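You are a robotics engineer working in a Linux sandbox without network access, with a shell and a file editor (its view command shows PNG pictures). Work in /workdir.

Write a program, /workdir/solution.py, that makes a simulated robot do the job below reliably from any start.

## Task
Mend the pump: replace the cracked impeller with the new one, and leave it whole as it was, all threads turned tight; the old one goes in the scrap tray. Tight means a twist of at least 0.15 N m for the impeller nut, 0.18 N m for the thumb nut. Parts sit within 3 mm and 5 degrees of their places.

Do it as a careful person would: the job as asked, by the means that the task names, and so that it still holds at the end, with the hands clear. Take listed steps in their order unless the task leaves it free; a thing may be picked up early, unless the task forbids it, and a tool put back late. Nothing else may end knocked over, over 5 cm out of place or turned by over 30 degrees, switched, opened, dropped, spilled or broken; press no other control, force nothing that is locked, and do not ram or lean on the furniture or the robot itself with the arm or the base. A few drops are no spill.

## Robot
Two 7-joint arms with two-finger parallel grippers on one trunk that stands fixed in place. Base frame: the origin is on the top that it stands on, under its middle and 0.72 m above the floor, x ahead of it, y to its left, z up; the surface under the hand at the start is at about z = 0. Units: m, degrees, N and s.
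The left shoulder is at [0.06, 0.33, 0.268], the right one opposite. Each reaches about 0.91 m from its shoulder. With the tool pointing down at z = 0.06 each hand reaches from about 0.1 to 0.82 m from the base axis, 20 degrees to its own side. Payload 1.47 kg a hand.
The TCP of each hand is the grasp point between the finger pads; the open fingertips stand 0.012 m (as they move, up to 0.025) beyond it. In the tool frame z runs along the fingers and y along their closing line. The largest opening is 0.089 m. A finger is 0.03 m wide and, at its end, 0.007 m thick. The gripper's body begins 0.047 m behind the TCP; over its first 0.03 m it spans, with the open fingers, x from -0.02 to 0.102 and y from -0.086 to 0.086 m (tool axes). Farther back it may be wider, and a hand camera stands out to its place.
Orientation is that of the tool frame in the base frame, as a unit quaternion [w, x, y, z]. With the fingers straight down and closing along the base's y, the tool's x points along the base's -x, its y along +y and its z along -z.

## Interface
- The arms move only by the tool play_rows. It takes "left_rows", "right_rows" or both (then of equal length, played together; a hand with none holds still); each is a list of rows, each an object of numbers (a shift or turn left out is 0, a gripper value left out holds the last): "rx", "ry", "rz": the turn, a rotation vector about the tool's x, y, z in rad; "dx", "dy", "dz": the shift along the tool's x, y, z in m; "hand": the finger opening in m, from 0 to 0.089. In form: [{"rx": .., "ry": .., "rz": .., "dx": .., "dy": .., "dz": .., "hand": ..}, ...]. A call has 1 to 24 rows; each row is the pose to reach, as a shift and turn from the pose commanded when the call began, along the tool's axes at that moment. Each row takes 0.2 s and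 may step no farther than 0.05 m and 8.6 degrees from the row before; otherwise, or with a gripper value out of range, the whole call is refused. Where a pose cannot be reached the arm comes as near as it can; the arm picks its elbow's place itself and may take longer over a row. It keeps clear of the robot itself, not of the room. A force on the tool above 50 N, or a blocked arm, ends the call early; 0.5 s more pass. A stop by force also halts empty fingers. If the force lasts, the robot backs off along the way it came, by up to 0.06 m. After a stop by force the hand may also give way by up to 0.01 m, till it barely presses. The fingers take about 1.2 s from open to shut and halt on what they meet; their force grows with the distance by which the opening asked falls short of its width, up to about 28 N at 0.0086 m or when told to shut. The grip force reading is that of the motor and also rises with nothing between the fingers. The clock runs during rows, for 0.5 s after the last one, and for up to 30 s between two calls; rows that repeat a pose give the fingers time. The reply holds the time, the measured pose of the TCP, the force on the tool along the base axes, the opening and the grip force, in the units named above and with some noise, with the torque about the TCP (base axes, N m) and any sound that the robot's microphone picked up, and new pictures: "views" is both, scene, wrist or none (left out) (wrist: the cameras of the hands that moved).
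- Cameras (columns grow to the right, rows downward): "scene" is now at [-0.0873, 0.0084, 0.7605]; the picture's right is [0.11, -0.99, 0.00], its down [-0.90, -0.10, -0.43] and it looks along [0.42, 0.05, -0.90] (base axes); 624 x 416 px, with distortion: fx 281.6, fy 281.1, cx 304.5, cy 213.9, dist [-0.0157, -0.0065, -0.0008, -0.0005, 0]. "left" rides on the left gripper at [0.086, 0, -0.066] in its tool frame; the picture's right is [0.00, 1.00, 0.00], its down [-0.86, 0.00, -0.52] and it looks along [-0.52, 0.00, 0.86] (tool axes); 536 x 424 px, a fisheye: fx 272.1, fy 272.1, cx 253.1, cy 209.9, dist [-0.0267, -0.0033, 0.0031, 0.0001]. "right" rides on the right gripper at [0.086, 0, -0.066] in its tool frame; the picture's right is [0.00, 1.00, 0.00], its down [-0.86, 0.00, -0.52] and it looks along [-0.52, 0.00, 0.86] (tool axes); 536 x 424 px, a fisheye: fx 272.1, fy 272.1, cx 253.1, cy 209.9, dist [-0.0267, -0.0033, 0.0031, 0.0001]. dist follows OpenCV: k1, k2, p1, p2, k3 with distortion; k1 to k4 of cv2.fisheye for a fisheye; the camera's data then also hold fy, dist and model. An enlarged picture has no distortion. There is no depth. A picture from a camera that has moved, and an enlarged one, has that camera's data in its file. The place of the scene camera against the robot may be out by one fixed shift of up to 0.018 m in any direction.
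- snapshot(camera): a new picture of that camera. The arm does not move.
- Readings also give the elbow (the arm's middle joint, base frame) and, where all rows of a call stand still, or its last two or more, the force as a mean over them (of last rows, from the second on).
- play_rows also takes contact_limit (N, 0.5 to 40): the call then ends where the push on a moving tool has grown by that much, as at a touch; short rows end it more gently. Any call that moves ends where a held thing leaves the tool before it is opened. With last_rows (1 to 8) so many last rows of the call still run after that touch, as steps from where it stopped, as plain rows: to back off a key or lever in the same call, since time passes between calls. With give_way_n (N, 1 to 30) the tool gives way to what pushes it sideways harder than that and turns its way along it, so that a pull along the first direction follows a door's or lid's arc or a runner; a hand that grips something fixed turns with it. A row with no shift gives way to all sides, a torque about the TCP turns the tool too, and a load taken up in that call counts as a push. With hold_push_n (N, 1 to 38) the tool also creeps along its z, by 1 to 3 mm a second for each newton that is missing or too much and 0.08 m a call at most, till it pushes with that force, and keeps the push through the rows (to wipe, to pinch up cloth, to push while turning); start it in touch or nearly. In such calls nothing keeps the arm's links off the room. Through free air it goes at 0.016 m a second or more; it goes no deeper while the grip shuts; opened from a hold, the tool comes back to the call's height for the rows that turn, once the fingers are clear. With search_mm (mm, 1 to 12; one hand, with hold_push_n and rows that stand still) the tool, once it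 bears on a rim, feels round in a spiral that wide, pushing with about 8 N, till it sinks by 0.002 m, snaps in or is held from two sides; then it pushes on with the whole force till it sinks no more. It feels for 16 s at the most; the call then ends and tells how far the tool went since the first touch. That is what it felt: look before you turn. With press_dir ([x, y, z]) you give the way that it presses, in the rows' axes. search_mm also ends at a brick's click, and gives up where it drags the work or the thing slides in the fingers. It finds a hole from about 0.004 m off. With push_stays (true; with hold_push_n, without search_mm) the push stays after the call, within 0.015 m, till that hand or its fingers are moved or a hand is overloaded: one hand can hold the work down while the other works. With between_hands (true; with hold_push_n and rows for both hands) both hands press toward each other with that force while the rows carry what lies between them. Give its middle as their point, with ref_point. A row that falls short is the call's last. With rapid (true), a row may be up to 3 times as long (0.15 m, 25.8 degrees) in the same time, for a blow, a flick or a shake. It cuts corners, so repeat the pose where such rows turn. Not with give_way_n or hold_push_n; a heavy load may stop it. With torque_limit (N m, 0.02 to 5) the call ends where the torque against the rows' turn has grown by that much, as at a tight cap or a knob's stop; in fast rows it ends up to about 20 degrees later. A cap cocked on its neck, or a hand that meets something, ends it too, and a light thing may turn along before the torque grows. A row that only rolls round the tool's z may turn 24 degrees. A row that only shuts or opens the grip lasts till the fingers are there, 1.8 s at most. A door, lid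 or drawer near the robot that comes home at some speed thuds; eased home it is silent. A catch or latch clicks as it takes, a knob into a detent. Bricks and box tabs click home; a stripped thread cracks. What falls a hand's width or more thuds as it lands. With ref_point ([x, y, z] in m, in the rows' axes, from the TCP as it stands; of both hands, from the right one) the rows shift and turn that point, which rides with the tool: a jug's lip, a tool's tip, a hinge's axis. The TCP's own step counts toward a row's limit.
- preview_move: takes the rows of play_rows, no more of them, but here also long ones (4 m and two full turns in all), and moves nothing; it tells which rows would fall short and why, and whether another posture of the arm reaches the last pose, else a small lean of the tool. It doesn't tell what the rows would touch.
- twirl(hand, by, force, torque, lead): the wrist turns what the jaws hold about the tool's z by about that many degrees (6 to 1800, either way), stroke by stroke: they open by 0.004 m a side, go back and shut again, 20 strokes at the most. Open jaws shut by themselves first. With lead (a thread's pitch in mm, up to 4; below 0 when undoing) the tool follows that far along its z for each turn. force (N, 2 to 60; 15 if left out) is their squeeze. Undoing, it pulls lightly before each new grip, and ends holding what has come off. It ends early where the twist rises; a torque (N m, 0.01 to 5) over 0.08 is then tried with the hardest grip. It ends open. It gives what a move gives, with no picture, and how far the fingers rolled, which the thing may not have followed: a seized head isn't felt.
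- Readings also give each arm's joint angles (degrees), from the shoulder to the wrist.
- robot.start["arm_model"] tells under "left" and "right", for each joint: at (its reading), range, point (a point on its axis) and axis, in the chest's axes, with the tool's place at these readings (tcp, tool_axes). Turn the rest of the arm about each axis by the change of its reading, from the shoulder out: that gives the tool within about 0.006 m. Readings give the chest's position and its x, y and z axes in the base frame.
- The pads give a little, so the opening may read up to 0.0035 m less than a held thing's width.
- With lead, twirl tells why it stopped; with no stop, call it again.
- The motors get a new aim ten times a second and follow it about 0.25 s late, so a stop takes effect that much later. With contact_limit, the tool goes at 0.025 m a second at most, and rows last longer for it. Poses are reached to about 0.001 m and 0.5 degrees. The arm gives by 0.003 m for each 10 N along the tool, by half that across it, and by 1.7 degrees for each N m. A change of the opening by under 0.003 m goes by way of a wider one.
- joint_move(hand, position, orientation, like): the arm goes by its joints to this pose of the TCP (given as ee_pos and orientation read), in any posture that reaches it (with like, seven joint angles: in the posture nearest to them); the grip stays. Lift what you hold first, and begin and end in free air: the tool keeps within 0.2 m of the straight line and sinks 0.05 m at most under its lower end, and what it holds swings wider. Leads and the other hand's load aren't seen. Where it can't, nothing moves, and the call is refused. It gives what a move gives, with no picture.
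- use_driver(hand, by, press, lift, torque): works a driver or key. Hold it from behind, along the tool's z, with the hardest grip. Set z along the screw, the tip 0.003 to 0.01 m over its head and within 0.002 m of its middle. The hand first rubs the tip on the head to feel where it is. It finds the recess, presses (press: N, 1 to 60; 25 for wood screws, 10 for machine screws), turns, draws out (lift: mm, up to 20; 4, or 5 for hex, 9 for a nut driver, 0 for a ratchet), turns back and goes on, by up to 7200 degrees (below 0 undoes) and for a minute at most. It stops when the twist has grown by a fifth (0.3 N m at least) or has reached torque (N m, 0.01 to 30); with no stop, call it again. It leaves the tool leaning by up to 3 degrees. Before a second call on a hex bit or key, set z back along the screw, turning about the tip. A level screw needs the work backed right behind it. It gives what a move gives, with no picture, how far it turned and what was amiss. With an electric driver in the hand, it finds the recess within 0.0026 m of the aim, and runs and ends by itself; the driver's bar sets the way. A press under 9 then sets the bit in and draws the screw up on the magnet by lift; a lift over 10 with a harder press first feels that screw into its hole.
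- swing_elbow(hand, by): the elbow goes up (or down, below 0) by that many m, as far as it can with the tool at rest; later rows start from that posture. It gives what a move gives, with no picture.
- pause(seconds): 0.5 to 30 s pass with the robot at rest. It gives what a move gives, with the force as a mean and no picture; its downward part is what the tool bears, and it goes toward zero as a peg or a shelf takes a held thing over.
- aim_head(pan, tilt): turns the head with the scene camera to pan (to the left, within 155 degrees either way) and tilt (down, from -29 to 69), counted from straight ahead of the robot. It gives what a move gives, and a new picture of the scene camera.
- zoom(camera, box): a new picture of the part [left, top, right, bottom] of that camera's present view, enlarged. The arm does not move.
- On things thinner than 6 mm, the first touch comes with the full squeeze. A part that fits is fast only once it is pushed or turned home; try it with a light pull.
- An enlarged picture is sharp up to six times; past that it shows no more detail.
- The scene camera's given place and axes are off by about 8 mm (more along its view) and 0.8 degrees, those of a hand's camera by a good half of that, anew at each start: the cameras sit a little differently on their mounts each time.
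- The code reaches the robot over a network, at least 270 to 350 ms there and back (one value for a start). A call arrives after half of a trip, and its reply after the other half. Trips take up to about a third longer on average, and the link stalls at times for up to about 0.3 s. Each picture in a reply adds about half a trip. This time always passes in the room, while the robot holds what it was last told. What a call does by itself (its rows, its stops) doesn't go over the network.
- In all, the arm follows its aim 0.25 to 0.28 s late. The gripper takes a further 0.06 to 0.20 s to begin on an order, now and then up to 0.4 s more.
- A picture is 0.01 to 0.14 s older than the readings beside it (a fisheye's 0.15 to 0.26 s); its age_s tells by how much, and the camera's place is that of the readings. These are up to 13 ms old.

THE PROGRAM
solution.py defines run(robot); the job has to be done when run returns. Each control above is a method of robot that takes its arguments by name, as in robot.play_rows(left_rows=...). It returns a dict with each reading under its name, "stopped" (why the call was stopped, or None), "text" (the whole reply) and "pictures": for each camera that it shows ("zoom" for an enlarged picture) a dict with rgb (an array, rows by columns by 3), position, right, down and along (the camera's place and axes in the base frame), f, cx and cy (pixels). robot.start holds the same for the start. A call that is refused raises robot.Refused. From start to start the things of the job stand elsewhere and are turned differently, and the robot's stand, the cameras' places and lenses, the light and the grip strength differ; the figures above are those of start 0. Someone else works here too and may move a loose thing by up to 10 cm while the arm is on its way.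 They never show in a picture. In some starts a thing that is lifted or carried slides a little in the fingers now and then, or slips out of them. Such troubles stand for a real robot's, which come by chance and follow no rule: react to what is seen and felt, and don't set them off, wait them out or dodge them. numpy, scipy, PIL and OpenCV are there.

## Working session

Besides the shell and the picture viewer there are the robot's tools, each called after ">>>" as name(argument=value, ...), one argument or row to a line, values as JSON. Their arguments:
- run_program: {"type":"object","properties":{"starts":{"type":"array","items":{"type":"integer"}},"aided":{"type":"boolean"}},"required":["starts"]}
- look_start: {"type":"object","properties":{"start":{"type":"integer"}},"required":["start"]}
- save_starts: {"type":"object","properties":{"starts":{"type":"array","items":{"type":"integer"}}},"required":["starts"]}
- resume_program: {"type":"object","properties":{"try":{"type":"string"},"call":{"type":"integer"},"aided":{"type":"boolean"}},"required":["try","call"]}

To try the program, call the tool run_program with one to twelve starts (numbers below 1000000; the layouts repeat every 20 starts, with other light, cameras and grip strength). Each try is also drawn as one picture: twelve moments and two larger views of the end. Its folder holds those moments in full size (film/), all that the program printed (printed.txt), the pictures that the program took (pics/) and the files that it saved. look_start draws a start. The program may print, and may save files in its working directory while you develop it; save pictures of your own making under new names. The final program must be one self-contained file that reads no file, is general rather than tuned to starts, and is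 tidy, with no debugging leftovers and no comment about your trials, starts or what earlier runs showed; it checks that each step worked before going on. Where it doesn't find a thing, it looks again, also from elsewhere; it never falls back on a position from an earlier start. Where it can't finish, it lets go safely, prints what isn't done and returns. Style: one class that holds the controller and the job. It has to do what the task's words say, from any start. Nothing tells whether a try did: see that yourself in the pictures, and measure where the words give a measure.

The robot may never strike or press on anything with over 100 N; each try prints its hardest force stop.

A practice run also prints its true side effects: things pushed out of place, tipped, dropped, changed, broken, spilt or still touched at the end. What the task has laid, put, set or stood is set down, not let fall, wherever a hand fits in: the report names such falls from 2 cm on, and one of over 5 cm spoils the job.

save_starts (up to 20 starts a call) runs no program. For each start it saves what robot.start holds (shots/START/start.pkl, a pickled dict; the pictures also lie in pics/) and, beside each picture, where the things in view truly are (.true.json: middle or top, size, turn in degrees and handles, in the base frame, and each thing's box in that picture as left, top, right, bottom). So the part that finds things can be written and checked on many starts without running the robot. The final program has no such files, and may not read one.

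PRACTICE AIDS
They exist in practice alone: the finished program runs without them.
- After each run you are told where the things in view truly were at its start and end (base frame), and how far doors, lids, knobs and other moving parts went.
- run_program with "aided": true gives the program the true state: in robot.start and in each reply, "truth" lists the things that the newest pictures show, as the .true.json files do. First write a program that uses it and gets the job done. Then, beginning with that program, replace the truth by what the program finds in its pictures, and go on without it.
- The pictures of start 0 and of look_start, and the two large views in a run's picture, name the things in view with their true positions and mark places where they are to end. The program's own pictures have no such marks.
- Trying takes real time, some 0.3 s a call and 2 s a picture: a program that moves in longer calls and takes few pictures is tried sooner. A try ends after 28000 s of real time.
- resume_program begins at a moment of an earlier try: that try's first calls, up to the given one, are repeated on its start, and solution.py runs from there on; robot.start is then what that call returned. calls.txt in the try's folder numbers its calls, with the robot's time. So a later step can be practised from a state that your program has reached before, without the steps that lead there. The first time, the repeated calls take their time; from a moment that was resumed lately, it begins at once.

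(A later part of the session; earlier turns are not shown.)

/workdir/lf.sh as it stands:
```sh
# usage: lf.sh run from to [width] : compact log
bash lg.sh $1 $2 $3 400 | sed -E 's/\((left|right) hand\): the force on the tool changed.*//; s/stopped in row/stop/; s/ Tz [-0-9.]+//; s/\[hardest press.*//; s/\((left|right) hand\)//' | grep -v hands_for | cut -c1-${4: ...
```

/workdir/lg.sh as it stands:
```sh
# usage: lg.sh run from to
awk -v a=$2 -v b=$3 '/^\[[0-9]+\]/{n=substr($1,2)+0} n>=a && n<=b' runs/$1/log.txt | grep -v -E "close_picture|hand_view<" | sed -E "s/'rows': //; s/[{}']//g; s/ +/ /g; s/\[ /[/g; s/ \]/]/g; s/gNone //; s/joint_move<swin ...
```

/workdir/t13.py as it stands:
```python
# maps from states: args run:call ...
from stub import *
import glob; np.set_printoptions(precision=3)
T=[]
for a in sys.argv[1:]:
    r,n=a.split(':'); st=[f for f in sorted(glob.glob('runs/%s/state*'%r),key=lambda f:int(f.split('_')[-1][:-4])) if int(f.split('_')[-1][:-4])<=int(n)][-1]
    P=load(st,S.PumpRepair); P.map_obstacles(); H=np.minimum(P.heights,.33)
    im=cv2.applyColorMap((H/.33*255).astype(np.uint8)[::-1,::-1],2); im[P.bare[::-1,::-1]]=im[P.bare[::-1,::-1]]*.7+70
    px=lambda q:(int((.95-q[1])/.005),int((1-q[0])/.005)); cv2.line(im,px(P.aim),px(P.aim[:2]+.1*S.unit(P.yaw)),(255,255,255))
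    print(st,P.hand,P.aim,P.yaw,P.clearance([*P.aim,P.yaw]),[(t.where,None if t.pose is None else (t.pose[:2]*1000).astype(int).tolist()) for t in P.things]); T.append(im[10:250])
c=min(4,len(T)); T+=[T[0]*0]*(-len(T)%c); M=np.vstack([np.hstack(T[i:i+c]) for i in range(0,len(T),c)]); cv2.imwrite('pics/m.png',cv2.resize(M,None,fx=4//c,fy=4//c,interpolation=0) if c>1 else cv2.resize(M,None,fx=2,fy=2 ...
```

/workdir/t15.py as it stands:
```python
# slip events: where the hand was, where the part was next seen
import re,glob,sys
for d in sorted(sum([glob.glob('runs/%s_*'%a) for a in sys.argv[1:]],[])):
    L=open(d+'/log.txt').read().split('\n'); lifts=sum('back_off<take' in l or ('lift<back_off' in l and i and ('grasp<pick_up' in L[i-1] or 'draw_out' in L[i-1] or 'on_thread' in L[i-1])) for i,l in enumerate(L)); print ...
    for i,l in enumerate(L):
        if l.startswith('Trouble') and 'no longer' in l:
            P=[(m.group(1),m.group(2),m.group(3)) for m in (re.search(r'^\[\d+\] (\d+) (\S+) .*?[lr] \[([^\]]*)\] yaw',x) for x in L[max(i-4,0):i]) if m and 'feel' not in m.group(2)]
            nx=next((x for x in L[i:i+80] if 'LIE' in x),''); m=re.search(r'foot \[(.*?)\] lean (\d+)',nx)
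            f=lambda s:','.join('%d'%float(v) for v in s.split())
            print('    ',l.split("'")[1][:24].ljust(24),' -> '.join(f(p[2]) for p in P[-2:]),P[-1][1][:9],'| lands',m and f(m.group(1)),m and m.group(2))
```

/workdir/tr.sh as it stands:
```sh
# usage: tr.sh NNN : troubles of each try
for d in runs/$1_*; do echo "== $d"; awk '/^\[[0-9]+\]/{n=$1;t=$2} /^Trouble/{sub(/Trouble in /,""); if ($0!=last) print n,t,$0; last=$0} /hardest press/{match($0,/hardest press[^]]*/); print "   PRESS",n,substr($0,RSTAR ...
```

```bash
cd /workdir && cp -r src src_v4; bash tr.sh 017; cat runs/017_*/log.txt | grep -o "\['.*'\]$\|\[\".*\"\]$" | sed -E 's/[0-9.-]+/N/g' | sort | uniq -c | sort -rn | cut -c1-260 | head -20; python3 t15.py 017
```

```text
== runs/017_start0
[293] 696 'fit the near thumb nut': the near thumb nut is no longer between the fingers
   PRESS [316] hardest press of base, trunk or arm so far: 49 N', 'stops so far: 1']
[316] 742 'fit the near thumb nut': stopped in row 12 (right hand): the arm was blocked (forearm on something outside); the commanded pose is now the measured one
   PRESS [317] hardest press of base, trunk or arm so far: 49 N', 'stops so far: 1']
   PRESS [318] hardest press of base, trunk or arm so far: 49 N', 'stops so far: 1']
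   PRESS [319] hardest press of base, trunk or arm so far: 49 N', 'stops so far: 1']
   PRESS [320] hardest press of base, trunk or arm so far: 49 N', 'stops so far: 1']
   PRESS [321] hardest press of base, trunk or arm so far: 49 N', 'stops so far: 1']
   PRESS [323] hardest press of base, trunk or arm so far: 49 N', 'stops so far: 1']
   PRESS [324] hardest press of base, trunk or arm so far: 49 N', 'stops so far: 1']
   PRESS [326] hardest press of base, trunk or arm so far: 49 N', 'stops so far: 1']
   PRESS [328] hardest press of base, trunk or arm so far: 49 N', 'stops so far: 1']
   PRESS [330] hardest press of base, trunk or arm so far: 49 N', 'stops so far: 1']
   PRESS [331] hardest press of base, trunk or arm so far: 49 N', 'stops so far: 1']
   PRESS [332] hardest press of base, trunk or arm so far: 49 N', 'stops so far: 1']
   PRESS [334] hardest press of base, trunk or arm so far: 49 N', 'stops so far: 1']
   PRESS [336] hardest press of base, trunk or arm so far: 49 N', 'stops so far: 1']
   PRESS [337] hardest press of base, trunk or arm so far: 49 N', 'stops so far: 1']
   PRESS [338] hardest press of base, trunk or arm so far: 49 N', 'stops so far: 1']
   PRESS [339] hardest press of base, trunk or arm so far: 49 N', 'stops so far: 1']
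   PRESS [340] hardest press of base, trunk or arm so far: 49 N', 'stops so far: 1']
   PRESS [341] hardest press of base, trunk or arm so far: 49 N', 'stops so far: 1']
   PRESS [342] hardest press of base, trunk or arm so far: 49 N', 'stops so far: 1']
   PRESS [343] hardest press of base, trunk or arm so far: 49 N', 'stops so far: 1']
   PRESS [344] hardest press of base, trunk or arm so far: 49 N', 'stops so far: 1']
   PRESS [345] hardest press of base, trunk or arm so far: 49 N', 'stops so far: 1']
   PRESS [346] hardest press of base, trunk or arm so far: 70 N', 'stops so far: 2']
[346] 803 'fit the near thumb nut': stopped in row 4 (right hand): the arm was blocked (forearm on something outside); the commanded pose is now the measured one
   PRESS [347] hardest press of base, trunk or arm so far: 70 N', 'stops so far: 2']
   PRESS [348] hardest press of base, trunk or arm so far: 70 N', 'stops so far: 2']
   PRESS [349] hardest press of base, trunk or arm so far: 70 N', 'stops so far: 2']
   PRESS [350] hardest press of base, trunk or arm so far: 70 N', 'stops so far: 2']
   PRESS [351] hardest press of base, trunk or arm so far: 70 N', 'stops so far: 2']
   PRESS [352] hardest press of base, trunk or arm so far: 70 N', 'stops so far: 2']
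   PRESS [353] hardest press of base, trunk or arm so far: 70 N', 'stops so far: 2']
   PRESS [355] hardest press of base, trunk or arm so far: 70 N', 'stops so far: 2']
   PRESS [356] hardest press of base, trunk or arm so far: 70 N', 'stops so far: 2']
   PRESS [358] hardest press of base, trunk or arm so far: 70 N', 'stops so far: 2']
   PRESS [360] hardest press of base, trunk or arm so far: 70 N', 'stops so far: 2']
   PRESS [361] hardest press of base, trunk or arm so far: 70 N', 'stops so far: 2']
   PRESS [362] hardest press of base, trunk or arm so far: 70 N', 'stops so far: 2']
   PRESS [364] hardest press of base, trunk or arm so far: 70 N', 'stops so far: 2']
   PRESS [365] hardest press of base, trunk or arm so far: 70 N', 'stops so far: 2']
   PRESS [366] hardest press of base, trunk or arm so far: 70 N', 'stops so far: 2']
   PRESS [368] hardest press of base, trunk or arm so far: 70 N', 'stops so far: 2']
   PRESS [370] hardest press of base, trunk or arm so far: 70 N', 'stops so far: 2']
   PRESS [371] hardest press of base, trunk or arm so far: 70 N', 'stops so far: 2']
   PRESS [372] hardest press of base, trunk or arm so far: 70 N', 'stops so far: 2']
   PRESS [373] hardest press of base, trunk or arm so far: 70 N', 'stops so far: 2']
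   PRESS [374] hardest press of base, trunk or arm so far: 70 N', 'stops so far: 2']
   PRESS [375] hardest press of base, trunk or arm so far: 70 N', 'stops so far: 2']
   PRESS [376] hardest press of base, trunk or arm so far: 70 N', 'stops so far: 2']
[376] 856 'fit the near thumb nut': the near thumb nut is no longer between the fingers
   PRESS [377] hardest press of base, trunk or arm so far: 70 N', 'stops so far: 2']
   PRESS [379] hardest press of base, trunk or arm so far: 70 N', 'stops so far: 2']
   PRESS [380] hardest press of base, trunk or arm so far: 70 N', 'stops so far: 2']
   PRESS [382] hardest press of base, trunk or arm so far: 70 N', 'stops so far: 2']
   PRESS [384] hardest press of base, trunk or arm so far: 70 N', 'stops so far: 2']
   PRESS [385] hardest press of base, trunk or arm so far: 70 N', 'stops so far: 2']
   PRESS [386] hardest press of base, trunk or arm so far: 70 N', 'stops so far: 2']
   PRESS [388] hardest press of base, trunk or arm so far: 70 N', 'stops so far: 2']
   PRESS [389] hardest press of base, trunk or arm so far: 70 N', 'stops so far: 2']
   PRESS [390] hardest press of base, trunk or arm so far: 70 N', 'stops so far: 2']
   PRESS [392] hardest press of base, trunk or arm so far: 70 N', 'stops so far: 2']
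   PRESS [394] hardest press of base, trunk or arm so far: 70 N', 'stops so far: 2']
   PRESS [395] hardest press of base, trunk or arm so far: 70 N', 'stops so far: 2']
   PRESS [396] hardest press of base, trunk or arm so far: 70 N', 'stops so far: 2']
   PRESS [397] hardest press of base, trunk or arm so far: 70 N', 'stops so far: 2']
   PRESS [398] hardest press of base, trunk or arm so far: 70 N', 'stops so far: 2']
   PRESS [399] hardest press of base, trunk or arm so far: 70 N', 'stops so far: 2']
   PRESS [400] hardest press of base, trunk or arm so far: 70 N', 'stops so far: 2']
   PRESS [401] hardest press of base, trunk or arm so far: 70 N', 'stops so far: 2']
   PRESS [402] hardest press of base, trunk or arm so far: 70 N', 'stops so far: 2']
   PRESS [403] hardest press of base, trunk or arm so far: 70 N', 'stops so far: 2']
   PRESS [404] hardest press of base, trunk or arm so far: 70 N', 'stops so far: 2']
   PRESS [405] hardest press of base, trunk or arm so far: 70 N', 'stops so far: 2']
   PRESS [406] hardest press of base, trunk or arm so far: 70 N', 'stops so far: 2']
   PRESS [407] hardest press of base, trunk or arm so far: 70 N', 'stops so far: 2']
   PRESS [408] hardest press of base, trunk or arm so far: 70 N', 'stops so far: 2']
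   PRESS [410] hardest press of base, trunk or arm so far: 70 N', 'stops so far: 2']
   PRESS [411] hardest press of base, trunk or arm so far: 70 N', 'stops so far: 2']
   PRESS [413] hardest press of base, trunk or arm so far: 70 N', 'stops so far: 2']
   PRESS [415] hardest press of base, trunk or arm so far: 70 N', 'stops so far: 2']
   PRESS [416] hardest press of base, trunk or arm so far: 70 N', 'stops so far: 2']
   PRESS [417] hardest press of base, trunk or arm so far: 70 N', 'stops so far: 2']
   PRESS [419] hardest press of base, trunk or arm so far: 70 N', 'stops so far: 2']
   PRESS [421] hardest press of base, trunk or arm so far: 70 N', 'stops so far: 2']
   PRESS [422] hardest press of base, trunk or arm so far: 70 N', 'stops so far: 2']
   PRESS [423] hardest press of base, trunk or arm so far: 70 N', 'stops so far: 2']
   PRESS [424] hardest press of base, trunk or arm so far: 70 N', 'stops so far: 2']
   PRESS [425] hardest press of base, trunk or arm so far: 70 N', 'stops so far: 2']
   PRESS [426] hardest press of base, trunk or arm so far: 70 N', 'stops so far: 2']
   PRESS [427] hardest press of base, trunk or arm so far: 70 N', 'stops so far: 2']
   PRESS [428] hardest press of base, trunk or arm so far: 70 N', 'stops so far: 2']
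   PRESS [429] hardest press of base, trunk or arm so far: 70 N', 'stops so far: 2']
   PRESS [430] hardest press of base, trunk or arm so far: 70 N', 'stops so far: 2']
   PRESS [431] hardest press of base, trunk or arm so far: 70 N', 'stops so far: 2']
   PRESS [432] hardest press of base, trunk or arm so far: 70 N', 'stops so far: 2']
   PRESS [433] hardest press of base, trunk or arm so far: 70 N', 'stops so far: 2']
   PRESS [435] hardest press of base, trunk or arm so far: 70 N', 'stops so far: 2']
   PRESS [436] hardest press of base, trunk or arm so far: 70 N', 'stops so far: 2']
   PRESS [438] hardest press of base, trunk or arm so far: 70 N', 'stops so far: 2']
   PRESS [440] hardest press of base, trunk or arm so far: 70 N', 'stops so far: 2']
   PRESS [441] hardest press of base, trunk or arm so far: 70 N', 'stops so far: 2']
   PRESS [442] hardest press of base, trunk or arm so far: 70 N', 'stops so far: 2']
   PRESS [444] hardest press of base, trunk or arm so far: 70 N', 'stops so far: 2']
   PRESS [446] hardest press of base, trunk or arm so far: 70 N', 'stops so far: 2']
   PRESS [447] hardest press of base, trunk or arm so far: 70 N', 'stops so far: 2']
   PRESS [448] hardest press of base, trunk or arm so far: 70 N', 'stops so far: 2']
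   PRESS [450] hardest press of base, trunk or arm so far: 70 N', 'stops so far: 2']
   PRESS [451] hardest press of base, trunk or arm so far: 70 N', 'stops so far: 2']
   PRESS [452] hardest press of base, trunk or arm so far: 70 N', 'stops so far: 2']
   PRESS [453] hardest press of base, trunk or arm so far: 70 N', 'stops so far: 2']
   PRESS [454] hardest press of base, trunk or arm so far: 70 N', 'stops so far: 2']
   PRESS [455] hardest press of base, trunk or arm so far: 70 N', 'stops so far: 2']
   PRESS [456] hardest press of base, trunk or arm so far: 70 N', 'stops so far: 2']
   PRESS [458] hardest press of base, trunk or arm so far: 70 N', 'stops so far: 2']
   PRESS [459] hardest press of base, trunk or arm so far: 70 N', 'stops so far: 2']
   PRESS [460] hardest press of base, trunk or arm so far: 70 N', 'stops so far: 2']
   PRESS [461] hardest press of base, trunk or arm so far: 70 N', 'stops so far: 2']
   PRESS [462] hardest press of base, trunk or arm so far: 70 N', 'stops so far: 2']
   PRESS [463] hardest press of base, trunk or arm so far: 70 N', 'stops so far: 2']
   PRESS [464] hardest press of base, trunk or arm so far: 70 N', 'stops so far: 2']
   PRESS [465] hardest press of base, trunk or arm so far: 70 N', 'stops so far: 2']
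   PRESS [466] hardest press of base, trunk or arm so far: 70 N', 'stops so far: 2']
   PRESS [467] hardest press of base, trunk or arm so far: 70 N', 'stops so far: 2']
   PRESS [468] hardest press of base, trunk or arm so far: 70 N', 'stops so far: 2']
   PRESS [469] hardest press of base, trunk or arm so far: 70 N', 'stops so far: 2']
   PRESS [470] hardest press of base, trunk or arm so far: 70 N', 'stops so far: 2']
   PRESS [471] hardest press of base, trunk or arm so far: 70 N', 'stops so far: 2']
   PRESS [472] hardest press of base, trunk or arm so far: 70 N', 'stops so far: 2']
   PRESS [473] hardest press of base, trunk or arm so far: 70 N', 'stops so far: 2']
   PRESS [474] hardest press of base, trunk or arm so far: 70 N', 'stops so far: 2']
   PRESS [475] hardest press of base, trunk or arm so far: 70 N', 'stops so far: 2']
   PRESS [476] hardest press of base, trunk or arm so far: 70 N', 'stops so far: 2']
   PRESS [477] hardest press of base, trunk or arm so far: 70 N', 'stops so far: 2']
   PRESS [478] hardest press of base, trunk or arm so far: 70 N', 'stops so far: 2']
   PRESS [479] hardest press of base, trunk or arm so far: 70 N', 'stops so far: 2']
   PRESS [480] hardest press of base, trunk or arm so far: 70 N', 'stops so far: 2']
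   PRESS [481] hardest press of base, trunk or arm so far: 70 N', 'stops so far: 2']
   PRESS [482] hardest press of base, trunk or arm so far: 70 N', 'stops so far: 2']
   PRESS [483] hardest press of base, trunk or arm so far: 70 N', 'stops so far: 2']
   PRESS [484] hardest press of base, trunk or arm so far: 70 N', 'stops so far: 2']
   PRESS [486] hardest press of base, trunk or arm so far: 70 N', 'stops so far: 2']
   PRESS [487] hardest press of base, trunk or arm so far: 70 N', 'stops so far: 2']
   PRESS [488] hardest press of base, trunk or arm so far: 70 N', 'stops so far: 2']
   PRESS [490] hardest press of base, trunk or arm so far: 70 N', 'stops so far: 2']
   PRESS [491] hardest press of base, trunk or arm so far: 70 N', 'stops so far: 2']
   PRESS [492] hardest press of base, trunk or arm so far: 70 N', 'stops so far: 2']
   PRESS [493] hardest press of base, trunk or arm so far: 70 N', 'stops so far: 2']
   PRESS [494] hardest press of base, trunk or arm so far: 70 N', 'stops so far: 2']
   PRESS [495] hardest press of base, trunk or arm so far: 70 N', 'stops so far: 2']
   PRESS [497] hardest press of base, trunk or arm so far: 70 N', 'stops so far: 2']
   PRESS [498] hardest press of base, trunk or arm so far: 70 N', 'stops so far: 2']
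   PRESS [499] hardest press of base, trunk or arm so far: 70 N', 'stops so far: 2']
   PRESS [500] hardest press of base, trunk or arm so far: 70 N', 'stops so far: 2']
   PRESS [501] hardest press of base, trunk or arm so far: 70 N', 'stops so far: 2']
   PRESS [502] hardest press of base, trunk or arm so far: 70 N', 'stops so far: 2']
   PRESS [503] hardest press of base, trunk or arm so far: 70 N', 'stops so far: 2']
   PRESS [504] hardest press of base, trunk or arm so far: 70 N', 'stops so far: 2']
   PRESS [505] hardest press of base, trunk or arm so far: 70 N', 'stops so far: 2']
   PRESS [506] hardest press of base, trunk or arm so far: 70 N', 'stops so far: 2']
   PRESS [507] hardest press of base, trunk or arm so far: 70 N', 'stops so far: 2']
   PRESS [508] hardest press of base, trunk or arm so far: 70 N', 'stops so far: 2']
   PRESS [509] hardest press of base, trunk or arm so far: 70 N', 'stops so far: 2']
   PRESS [510] hardest press of base, trunk or arm so far: 70 N', 'stops so far: 2']
   PRESS [511] hardest press of base, trunk or arm so far: 70 N', 'stops so far: 2']
   PRESS [512] hardest press of base, trunk or arm so far: 70 N', 'stops so far: 2']
   PRESS [513] hardest press of base, trunk or arm so far: 70 N', 'stops so far: 2']
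   PRESS [514] hardest press of base, trunk or arm so far: 70 N', 'stops so far: 2']
   PRESS [515] hardest press of base, trunk or arm so far: 70 N', 'stops so far: 2']
   PRESS [516] hardest press of base, trunk or arm so far: 70 N', 'stops so far: 2']
   PRESS [517] hardest press of base, trunk or arm so far: 70 N', 'stops so far: 2']
   PRESS [518] hardest press of base, trunk or arm so far: 70 N', 'stops so far: 2']
   PRESS [519] hardest press of base, trunk or arm so far: 70 N', 'stops so far: 2']
   PRESS [520] hardest press of base, trunk or arm so far: 70 N', 'stops so far: 2']
   PRESS [521] hardest press of base, trunk or arm so far: 70 N', 'stops so far: 2']
   PRESS [522] hardest press of base, trunk or arm so far: 70 N', 'stops so far: 2']
   PRESS [523] hardest press of base, trunk or arm so far: 70 N', 'stops so far: 2']
   PRESS [525] hardest press of base, trunk or arm so far: 70 N', 'stops so far: 2']
   PRESS [526] hardest press of base, trunk or arm so far: 70 N', 'stops so far: 2']
== runs/017_start1
[259] 621 'fit the guard': the guard sits badly in the fingers
== runs/017_start10
[223] 521 'fit the impeller nut': the impeller nut is no longer between the fingers
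== runs/017_start12
[118] 282 'take off the guard': the guard is no longer between the fingers
[335] 800 'fit the far thumb nut': the far thumb nut is no longer between the fingers
== runs/017_start13
== runs/017_start15
[126] 282 'take off the guard': the guard is no longer between the fingers
[233] 523 'put the cracked impeller in the scrap tray': the fingers did not close on the cracked impeller
== runs/017_start17
[271] 586 'fit the new impeller': the new impeller does not go home
== runs/017_start18
== runs/017_start3
== runs/017_start4
== runs/017_start7
== runs/017_start8
[212] 506 'fit the impeller nut': the impeller nut sits badly in the fingers
    454 ['N times; it has an f, cx and cy of its own']
    175 ['hardest press of base, trunk or arm so far: N N', 'stops so far: N']
    168 ['taken']
     71 ['every row is in reach']
      2 ['the right forearm leant on something, up to N N', 'hardest press of base, trunk or arm so far: N N', 'stops so far: N']
      1 ['right hand would fall short: row N, N, N, N, N, N, N, N, N, N, N, N (row N: the arm would meet the other arm; short by N m and N degrees; another posture of the arm reaches the last pose)']
017_start0 lifts 16
     fit the near thumb nut   222,-69,47 -> 221,-69,157 joint_mov | lands 242,-112,19 180
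     fit the near thumb nut   280,-171,58 -> 280,-170,58 move<lift | lands 285,-173,19 180
017_start1 lifts 12
017_start10 lifts 11
     fit the impeller nut     420,68,177 -> 284,177,201 joint_mov | lands 393,106,0 0
017_start12 lifts 14
     take off the guard       240,113,196 -> 241,112,278 move<lift | lands 240,113,73 0
     fit the far thumb nut    359,-27,157 -> 311,115,196 joint_mov | lands 518,375,-17 55
017_start13 lifts 10
017_start15 lifts 12
     take off the guard       220,-205,197 -> 220,-205,197 move<lift | lands 218,-206,72 0
017_start17 lifts 11
017_start18 lifts 10
017_start3 lifts 10
017_start4 lifts 10
017_start7 lifts 10
017_start8 lifts 11
```

```bash
cd /workdir && for s in 0 3 12; do grep "tighten.*torque_limit" runs/017_start$s/log.txt | sed -E 's/move<tighten<screw_on//; s/\((left|right) hand\)//' | cut -c1-290; done | head -20; grep -c feel_in runs/017_*/log.txt
```

```text
[259] 634  {'torque_limit': 0.4, 'rows': '21 g0 [  0.   0.   0. -60.]'} r [169.9 113.1 138.1] yaw 84 F [-2.0, -0.7, -0.5] Tz -0.16 gap 24.3 stopped in row 9 : the torque grew by the amount asked; the commanded pose is now the measured one 
[262] 639  {'torque_limit': 0.22, 'rows': '16 g0 [  0.   0.   0. -45.]'} r [169.7 113.5 138.1] yaw 96 F [-2.4, -0.7, -0.1] Tz -0.39 gap 24.9 stopped in row 4 : the torque grew by the amount asked; the commanded pose is now the measured one 
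[480] 1103  {'torque_limit': 0.4, 'rows': '21 g0 [  0.   0.   0. -60.]'} r [125.2  68.1 166.9] yaw 88 F [-1.5, 0.3, -0.5] Tz -0.26 gap 27.4 stopped in row 10 : the torque grew by the amount asked; the commanded pose is now the measured one ['hardest press of base, trunk or arm so far: 70 N
[483] 1109  {'torque_limit': 0.26, 'rows': '16 g0 [  0.   0.   0. -45.]'} r [125.2  68.4 166.9] yaw 90 F [-2.5, -0.6, 0.2] Tz -0.32 gap 26.9 stopped in row 7 : the torque grew by the amount asked; the commanded pose is now the measured one ['hardest press of base, trunk or arm so far: 70 N
[519] 1210  {'torque_limit': 0.4, 'rows': '21 g0 [  0.   0.   0. -60.]'} r [214.2 158.5 167.5] yaw 96 F [-1.8, 0.3, -0.5] Tz -0.16 gap 27.1 stopped in row 4 : the torque grew by the amount asked; the commanded pose is now the measured one ['hardest press of base, trunk or arm so far: 70 N'
[522] 1216  {'torque_limit': 0.26, 'rows': '16 g0 [  0.   0.   0. -45.]'} r [214.5 158.2 167.4] yaw 95 F [-1.5, 0.6, -0.9] Tz -0.08 gap 27.4 stopped in row 3 : the torque grew by the amount asked; the commanded pose is now the measured one ['hardest press of base, trunk or arm so far: 70 N
[245] 593  {'torque_limit': 0.4, 'rows': '21 g0 [  0.   0.   0. -60.]'} r [275.8 148.6 137.4] yaw 76 F [0.6, 0.4, 0.8] Tz 0.02 gap 24.4 stopped in row 9 : the torque grew by the amount asked; the commanded pose is now the measured one 
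[248] 598  {'torque_limit': 0.22, 'rows': '16 g0 [  0.   0.   0. -45.]'} r [275.7 149.2 137.7] yaw 81 F [1.9, -1.4, 0.3] Tz -0.13 gap 24.7 stopped in row 5 : the torque grew by the amount asked; the commanded pose is now the measured one 
[303] 734  {'torque_limit': 0.4, 'rows': '21 g0 [  0.   0.   0. -60.]'} r [231.4 103.9 166.7] yaw 72 F [-0.9, 0.4, 0.1] Tz -0.2 gap 26.9 stopped in row 11 : the torque grew by the amount asked; the commanded pose is now the measured one 
[306] 739  {'torque_limit': 0.26, 'rows': '16 g0 [  0.   0.   0. -45.]'} r [231.2 104.3 167.3] yaw 90 F [0.4, 0.4, -0.6] Tz -0.18 gap 28.3 stopped in row 3 : the torque grew by the amount asked; the commanded pose is now the measured one 
[342] 841  {'torque_limit': 0.4, 'rows': '21 g0 [  0.   0.   0. -60.]'} r [320.2 192.9 166.9] yaw 71 F [0.4, -1.1, 0.7] Tz -0.28 gap 26.6 stopped in row 10 : the torque grew by the amount asked; the commanded pose is now the measured one 
[345] 847  {'torque_limit': 0.26, 'rows': '16 g0 [  0.   0.   0. -45.]'} r [320.2 192.8 166.7] yaw 73 F [0.6, 0.1, -0.2] Tz -0.14 gap 26.7 stopped in row 7 : the torque grew by the amount asked; the commanded pose is now the measured one 
[262] 634  {'torque_limit': 0.4, 'rows': '21 g0 [  0.   0.   0. -60.]'} r [240.4 113.6 137.9] yaw 69 F [0.9, -0.4, -0.8] Tz -0.11 gap 24.5 stopped in row 12 : the torque grew by the amount asked; the commanded pose is now the measured one 
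[265] 639  {'torque_limit': 0.22, 'rows': '16 g0 [  0.   0.   0. -45.]'} r [240.3 113.3 137.8] yaw 90 F [0.1, -0.2, -0.3] Tz -0.14 gap 24.8 stopped in row 3 : the torque grew by the amount asked; the commanded pose is now the measured one 
[318] 772  {'torque_limit': 0.4, 'rows': '21 g0 [  0.   0.   0. -60.]'} r [196.   69.  166.8] yaw 68 F [0.5, -0.4, 0.9] Tz -0.07 gap 27.1 stopped in row 13 : the torque grew by the amount asked; the commanded pose is now the measured one 
[321] 776  {'torque_limit': 0.26, 'rows': '16 g0 [  0.   0.   0. -45.]'} r [195.8  69.1 166.6] yaw 94 F [-0.1, 0.4, 0.0] Tz -0.12 gap 27.4 stopped in row 3 : the torque grew by the amount asked; the commanded pose is now the measured one 
[473] 1106  {'torque_limit': 0.4, 'rows': '21 g0 [  0.   0.   0. -60.]'} r [285.1 157.9 166.8] yaw 56 F [0.1, 0.1, -0.2] Tz -0.3 gap 26.9 stopped in row 15 : the torque grew by the amount asked; the commanded pose is now the measured one 
[476] 1112  {'torque_limit': 0.26, 'rows': '16 g0 [  0.   0.   0. -45.]'} r [285.  157.7 167.3] yaw 86 F [0.4, 0.6, 0.3] Tz -0.26 gap 26.5 stopped in row 3 : the torque grew by the amount asked; the commanded pose is now the measured one 
runs/017_start0/log.txt:0
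runs/017_start1/log.txt:0
runs/017_start10/log.txt:0
runs/017_start12/log.txt:0
runs/017_start13/log.txt:0
runs/017_start15/log.txt:0
runs/017_start17/log.txt:0
runs/017_start18/log.txt:0
runs/017_start3/log.txt:0
runs/017_start4/log.txt:0
runs/017_start7/log.txt:0
runs/017_start8/log.txt:0
```

View /workdir/runs/017_start0/film.png

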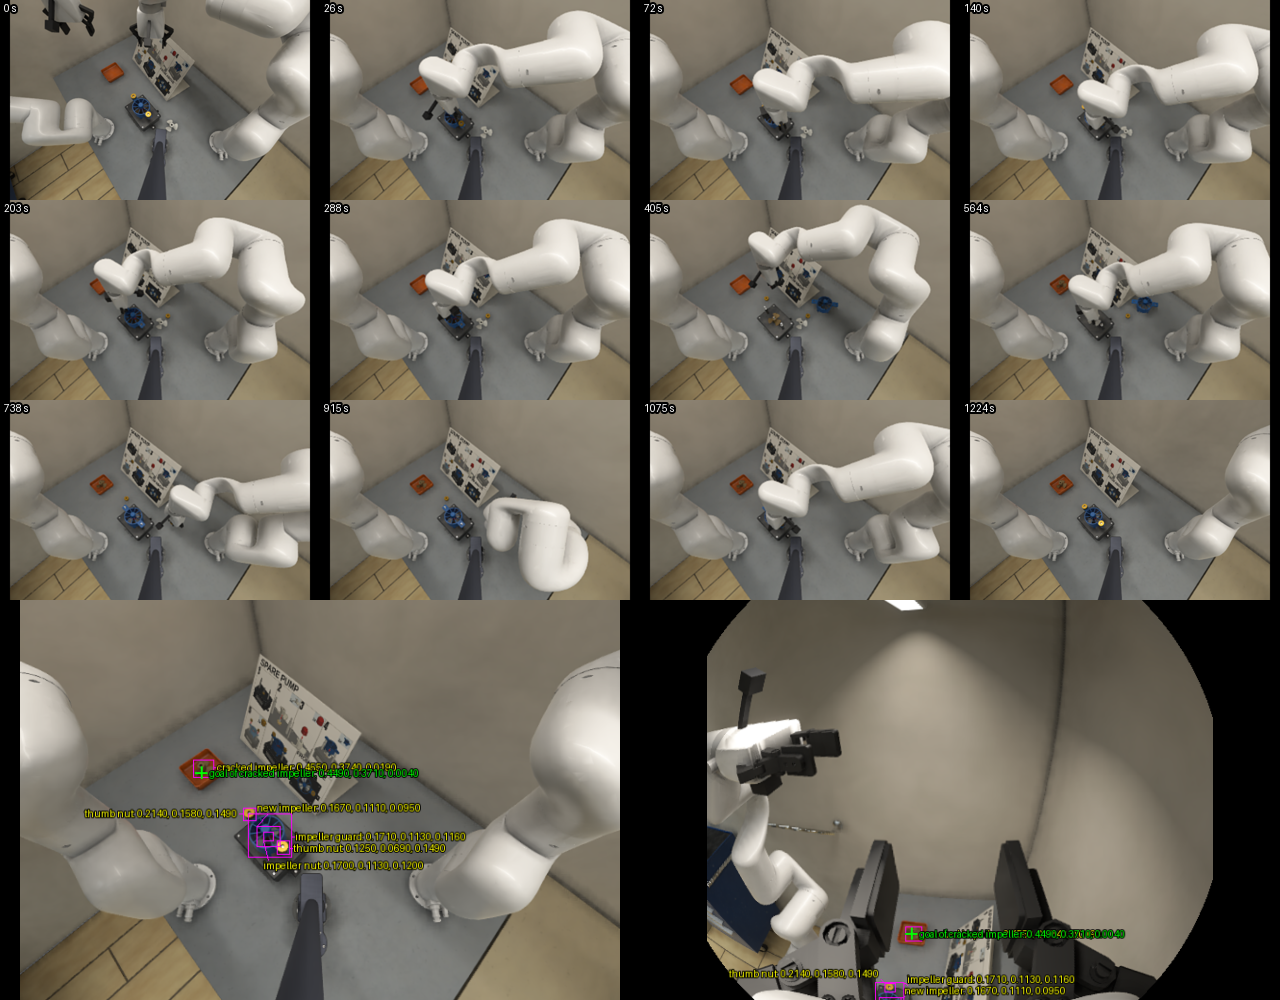

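```bash
cd /workdir && ls && wc -l src/*.py && bash lf.sh 017_start0 308 350 260
```

```text
__pycache__
build.sh
cal13.pkl
corr3.npy
dev1.py
e1.py
e2.py
e3.py
e4.py
ed.py
lf.sh
lg.sh
lib.py
mont.py
pics
runs
shots
show.py
sim.py
solution.py
src
src_v1
src_v2
src_v3a
src_v3b
src_v4
start0
stub.py
t1.py
t10.py
t11.py
t12.py
t13.py
t14.py
t15.py
t2.py
t3.py
t4.py
t5.py
t6.py
t7.py
t8.py
t9.py
tr.sh
vt.py
   55 src/_dev.py
   55 src/_head.py
   67 src/a_geom.py
  179 src/b_outline.py
   80 src/c_colour.py
 1043 src/d_class.py
 1479 total
 LIE 3 thumb nut 5 foot [242.7 -112.5 19.8] lean 180 head -165 q 0.95 [([0.17,0.113,0.12],0),([0.341,0.191,0.01],0),([0.242,-0.113,0.01],180)]
[309] 722 JM<travel r [242.5 -112. 75.8] yaw -115 F [-0.4,-0.1,0.6] gap 70.1 q [47 -19 3 165 2 34 163] 
[310] 724 grasp<rescue 2 g0.045 [-0. -0. 0. -0.] r [242.4 -112.3 75.7] yaw -115 F [1.2,0.6,0.0] gap 45.2 
[311] 727 lift<lower CL: 5,10 [0. 0. 48. -0.] r [242.8 -112.3 27.9] yaw -115 F [-0.1,-1.5,0.1] gap 45.2 
[312] 728 grasp<rescue 1 g0 [0. 0. 0. -0.] r [242.1 -112.2 28.1] yaw -115 F [0.3,0.7,-0.3] gap 28.1 
[313] 730 lift<draw_out CL: 14,6 [0. 0. -30. -0.] r [242.5 -112.4 58.6] yaw -115 F [-0.4,-0.4,-0.6] gap 28.1 
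[314] 732 lift<back_off 2 [0. 0. -20. -0.] r [241.8 -112.5 78.] yaw -115 F [0.1,0.2,-1.1] gap 28.1 
[315] 738 JM<travel r [160.3 -90.2 97.5] yaw 127 F [0.0,1.0,-1.0] gap 28.1 q [67 -30 0 168 0 42 -60] 
[316] 742 lay_down<rescue 12 [0. 0. 0. -0. 70.] r [157.6 -91.6 95.5] yaw 127 F [0.7,0.4,-0.9] gap 28.1 q [89 -35 -74 172 36 42 -134] stop 12 : the arm was blocked (forearm on something outside); the commanded pose is now the measured one [the right forearm lea
Trouble in fit the near thumb nut: stop 12 : the arm was blocked (forearm on something outside); the commanded pose is now the measured one
[317] 744 lift<back_off 4 [55.8 0. -32.3 -0.] r [157.4 -91.9 160.2] yaw 127 F [-0.3,1.0,-1.1] gap 28.1 q [70 -46 -54 172 29 53 -117] 
[318] 747 back_off<attempt 10 [0. 0. 0. -0. -59.9] r [158.5 -91. 160.7] yaw 128 F [0.3,-0.2,0.2] gap 28.1 q [61 -39 5 161 4 58 -64] 
[319] 749 JM<travel r [220. -109.8 67.3] yaw 144 F [-0.5,0.3,-0.1] gap 28.1 q [54 -20 0 168 0 32 -90] 
[320] 752 lift<lower CL: 4,11 [0. 0. 52. -0.] r [219.8 -109.8 27.9] yaw 144 F [0.2,0.2,-0.9] gap 28.1 stop 10 
[321] 754 lift<set_down 4 g0.0461 [0. 0. -60. -0.] r [219. -110.2 89.5] yaw 144 F [0.6,0.0,0.5] gap 46.2 
[324] 758 JM<travel r [194.2 -114.6 99.7] yaw -166 F [-0.1,0.1,-0.2] gap 70.0 q [58 -32 0 169 0 43 -135] 
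[326] 762 JM<travel r [204.3 -88. 99.2] yaw 124 F [-0.1,-0.8,0.4] gap 70.0 q [58 -24 0 164 0 40 -65] 
[328] 765 JM<travel r [234.1 -88.4 95.5] yaw 54 F [0.6,0.8,-0.1] gap 70.0 q [52 -20 1 161 1 38 -1] 
[330] 768 JM<travel r [237.7 -97.4 245.] yaw 30 F [-0.1,-0.2,-0.1] gap 70.0 q [50 -36 1 146 1 70 21] 
[331] 770 JM<travel r [243.7 -115.6 245.2] yaw -16 F [-0.3,-0.2,-0.3] gap 70.0 q [47 -38 1 147 1 71 64] 
[332] 771 JM<travel r [243.6 -115.5 95.3] yaw -16 F [0.2,0.2,0.0] gap 70.0 q [46 -24 3 164 2 39 63] 
[334] 775 JM<travel r [222. -133.6 95.] yaw -86 F [0.2,-0.1,0.7] gap 70.0 q [48 -31 2 169 2 41 134] 
 LIE 4 thumb nut 5 foot [219.6 -108.5 19.5] lean 180 head 11 q 0.96 [([0.17,0.113,0.12],0),([0.341,0.191,0.01],0),([0.219,-0.109,0.01],180)]
[336] 778 JM<travel r [219.7 -108.3 76.3] yaw -111 F [-0.1,0.0,0.6] gap 70.0 q [51 -22 2 167 2 35 163] 
[337] 780 grasp<rescue 2 g0.045 [-0. -0. 0. -0.] r [219.7 -108.4 76.3] yaw -111 F [1.0,-0.3,0.1] gap 45.3 
[338] 783 lift<lower CL: 5,10 [0. 0. 48. -0.] r [219.7 -108.6 28.2] yaw -111 F [0.2,-0.7,-0.4] gap 45.3 
[339] 785 grasp<rescue 1 g0 [0. 0. 0. -0.] r [219.7 -108.6 28.3] yaw -111 F [-0.1,1.0,-0.7] gap 27.4 
[340] 787 lift<draw_out CL: 14,6 [0. 0. -30. -0.] r [218.5 -107.6 58.4] yaw -111 F [-0.2,-0.5,-0.6] gap 27.4 
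[341] 788 lift<back_off 2 [0. 0. -20. -0.] r [219.5 -107.9 77.7] yaw -111 F [0.8,0.0,-0.8] gap 27.4 
[342] 792 JM<travel r [220.6 -95.1 208.1] yaw -31 F [-0.7,-0.8,-0.9] gap 27.4 q [53 -37 2 152 1 64 85] 
[343] 796 JM<travel r [220.1 -70.2 208.] yaw 119 F [-0.4,0.1,-0.1] gap 27.4 q [58 -31 0 149 0 62 -60] 
[344] 797 JM<travel r [219.3 -70.3 97.9] yaw 119 F [0.4,0.6,-0.6] gap 27.4 q [57 -19 0 160 0 38 -60] 
[345] 800 lay_down<rescue 12 [0. 0. 0. -0. 70.] r [220.1 -69.9 97.5] yaw 119 F [0.7,0.7,-0.2] gap 27.4 q [115 -22 -101 160 59 55 -155] 
[346] 803 lift<lower CL: 4,17 [-78. 0. 28.4 -0.] r [218.1 -72. 86.3] yaw 119 F [-0.1,0.3,-1.2] gap 27.4 q [122 -20 -108 160 61 56 -158] stop 4 : the arm was blocked (forearm on something outside); the commanded pose is now the measured one [the right forearm l
Trouble in fit the near thumb nut: stop 4 : the arm was blocked (forearm on something outside); the commanded pose is now the measured one
[347] 805 lift<back_off 5 [69.1 0. -25.7 -0.] r [217.7 -72.7 159.6] yaw 119 F [0.3,-0.8,-0.2] gap 27.4 q [76 -26 -62 163 54 60 -140] 
[348] 808 back_off<attempt 12 [0. 0. 0. -0. -69.6] r [217.4 -72.5 159.8] yaw 119 F [-0.4,0.0,-0.1] gap 27.4 q [50 -29 8 155 4 53 -64] 
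[349] 810 JM<travel r [247.6 -101.5 125.3] yaw 156 F [1.1,-0.4,-0.7] gap 27.4 q [50 -25 0 159 0 45 -105] 
[350] 812 JM<travel r [280.2 -170.3 97.2] yaw 156 F [-0.7,-0.4,-0.9] gap 27.4 q [36 -26 -1 166 0 40 -119] 
```

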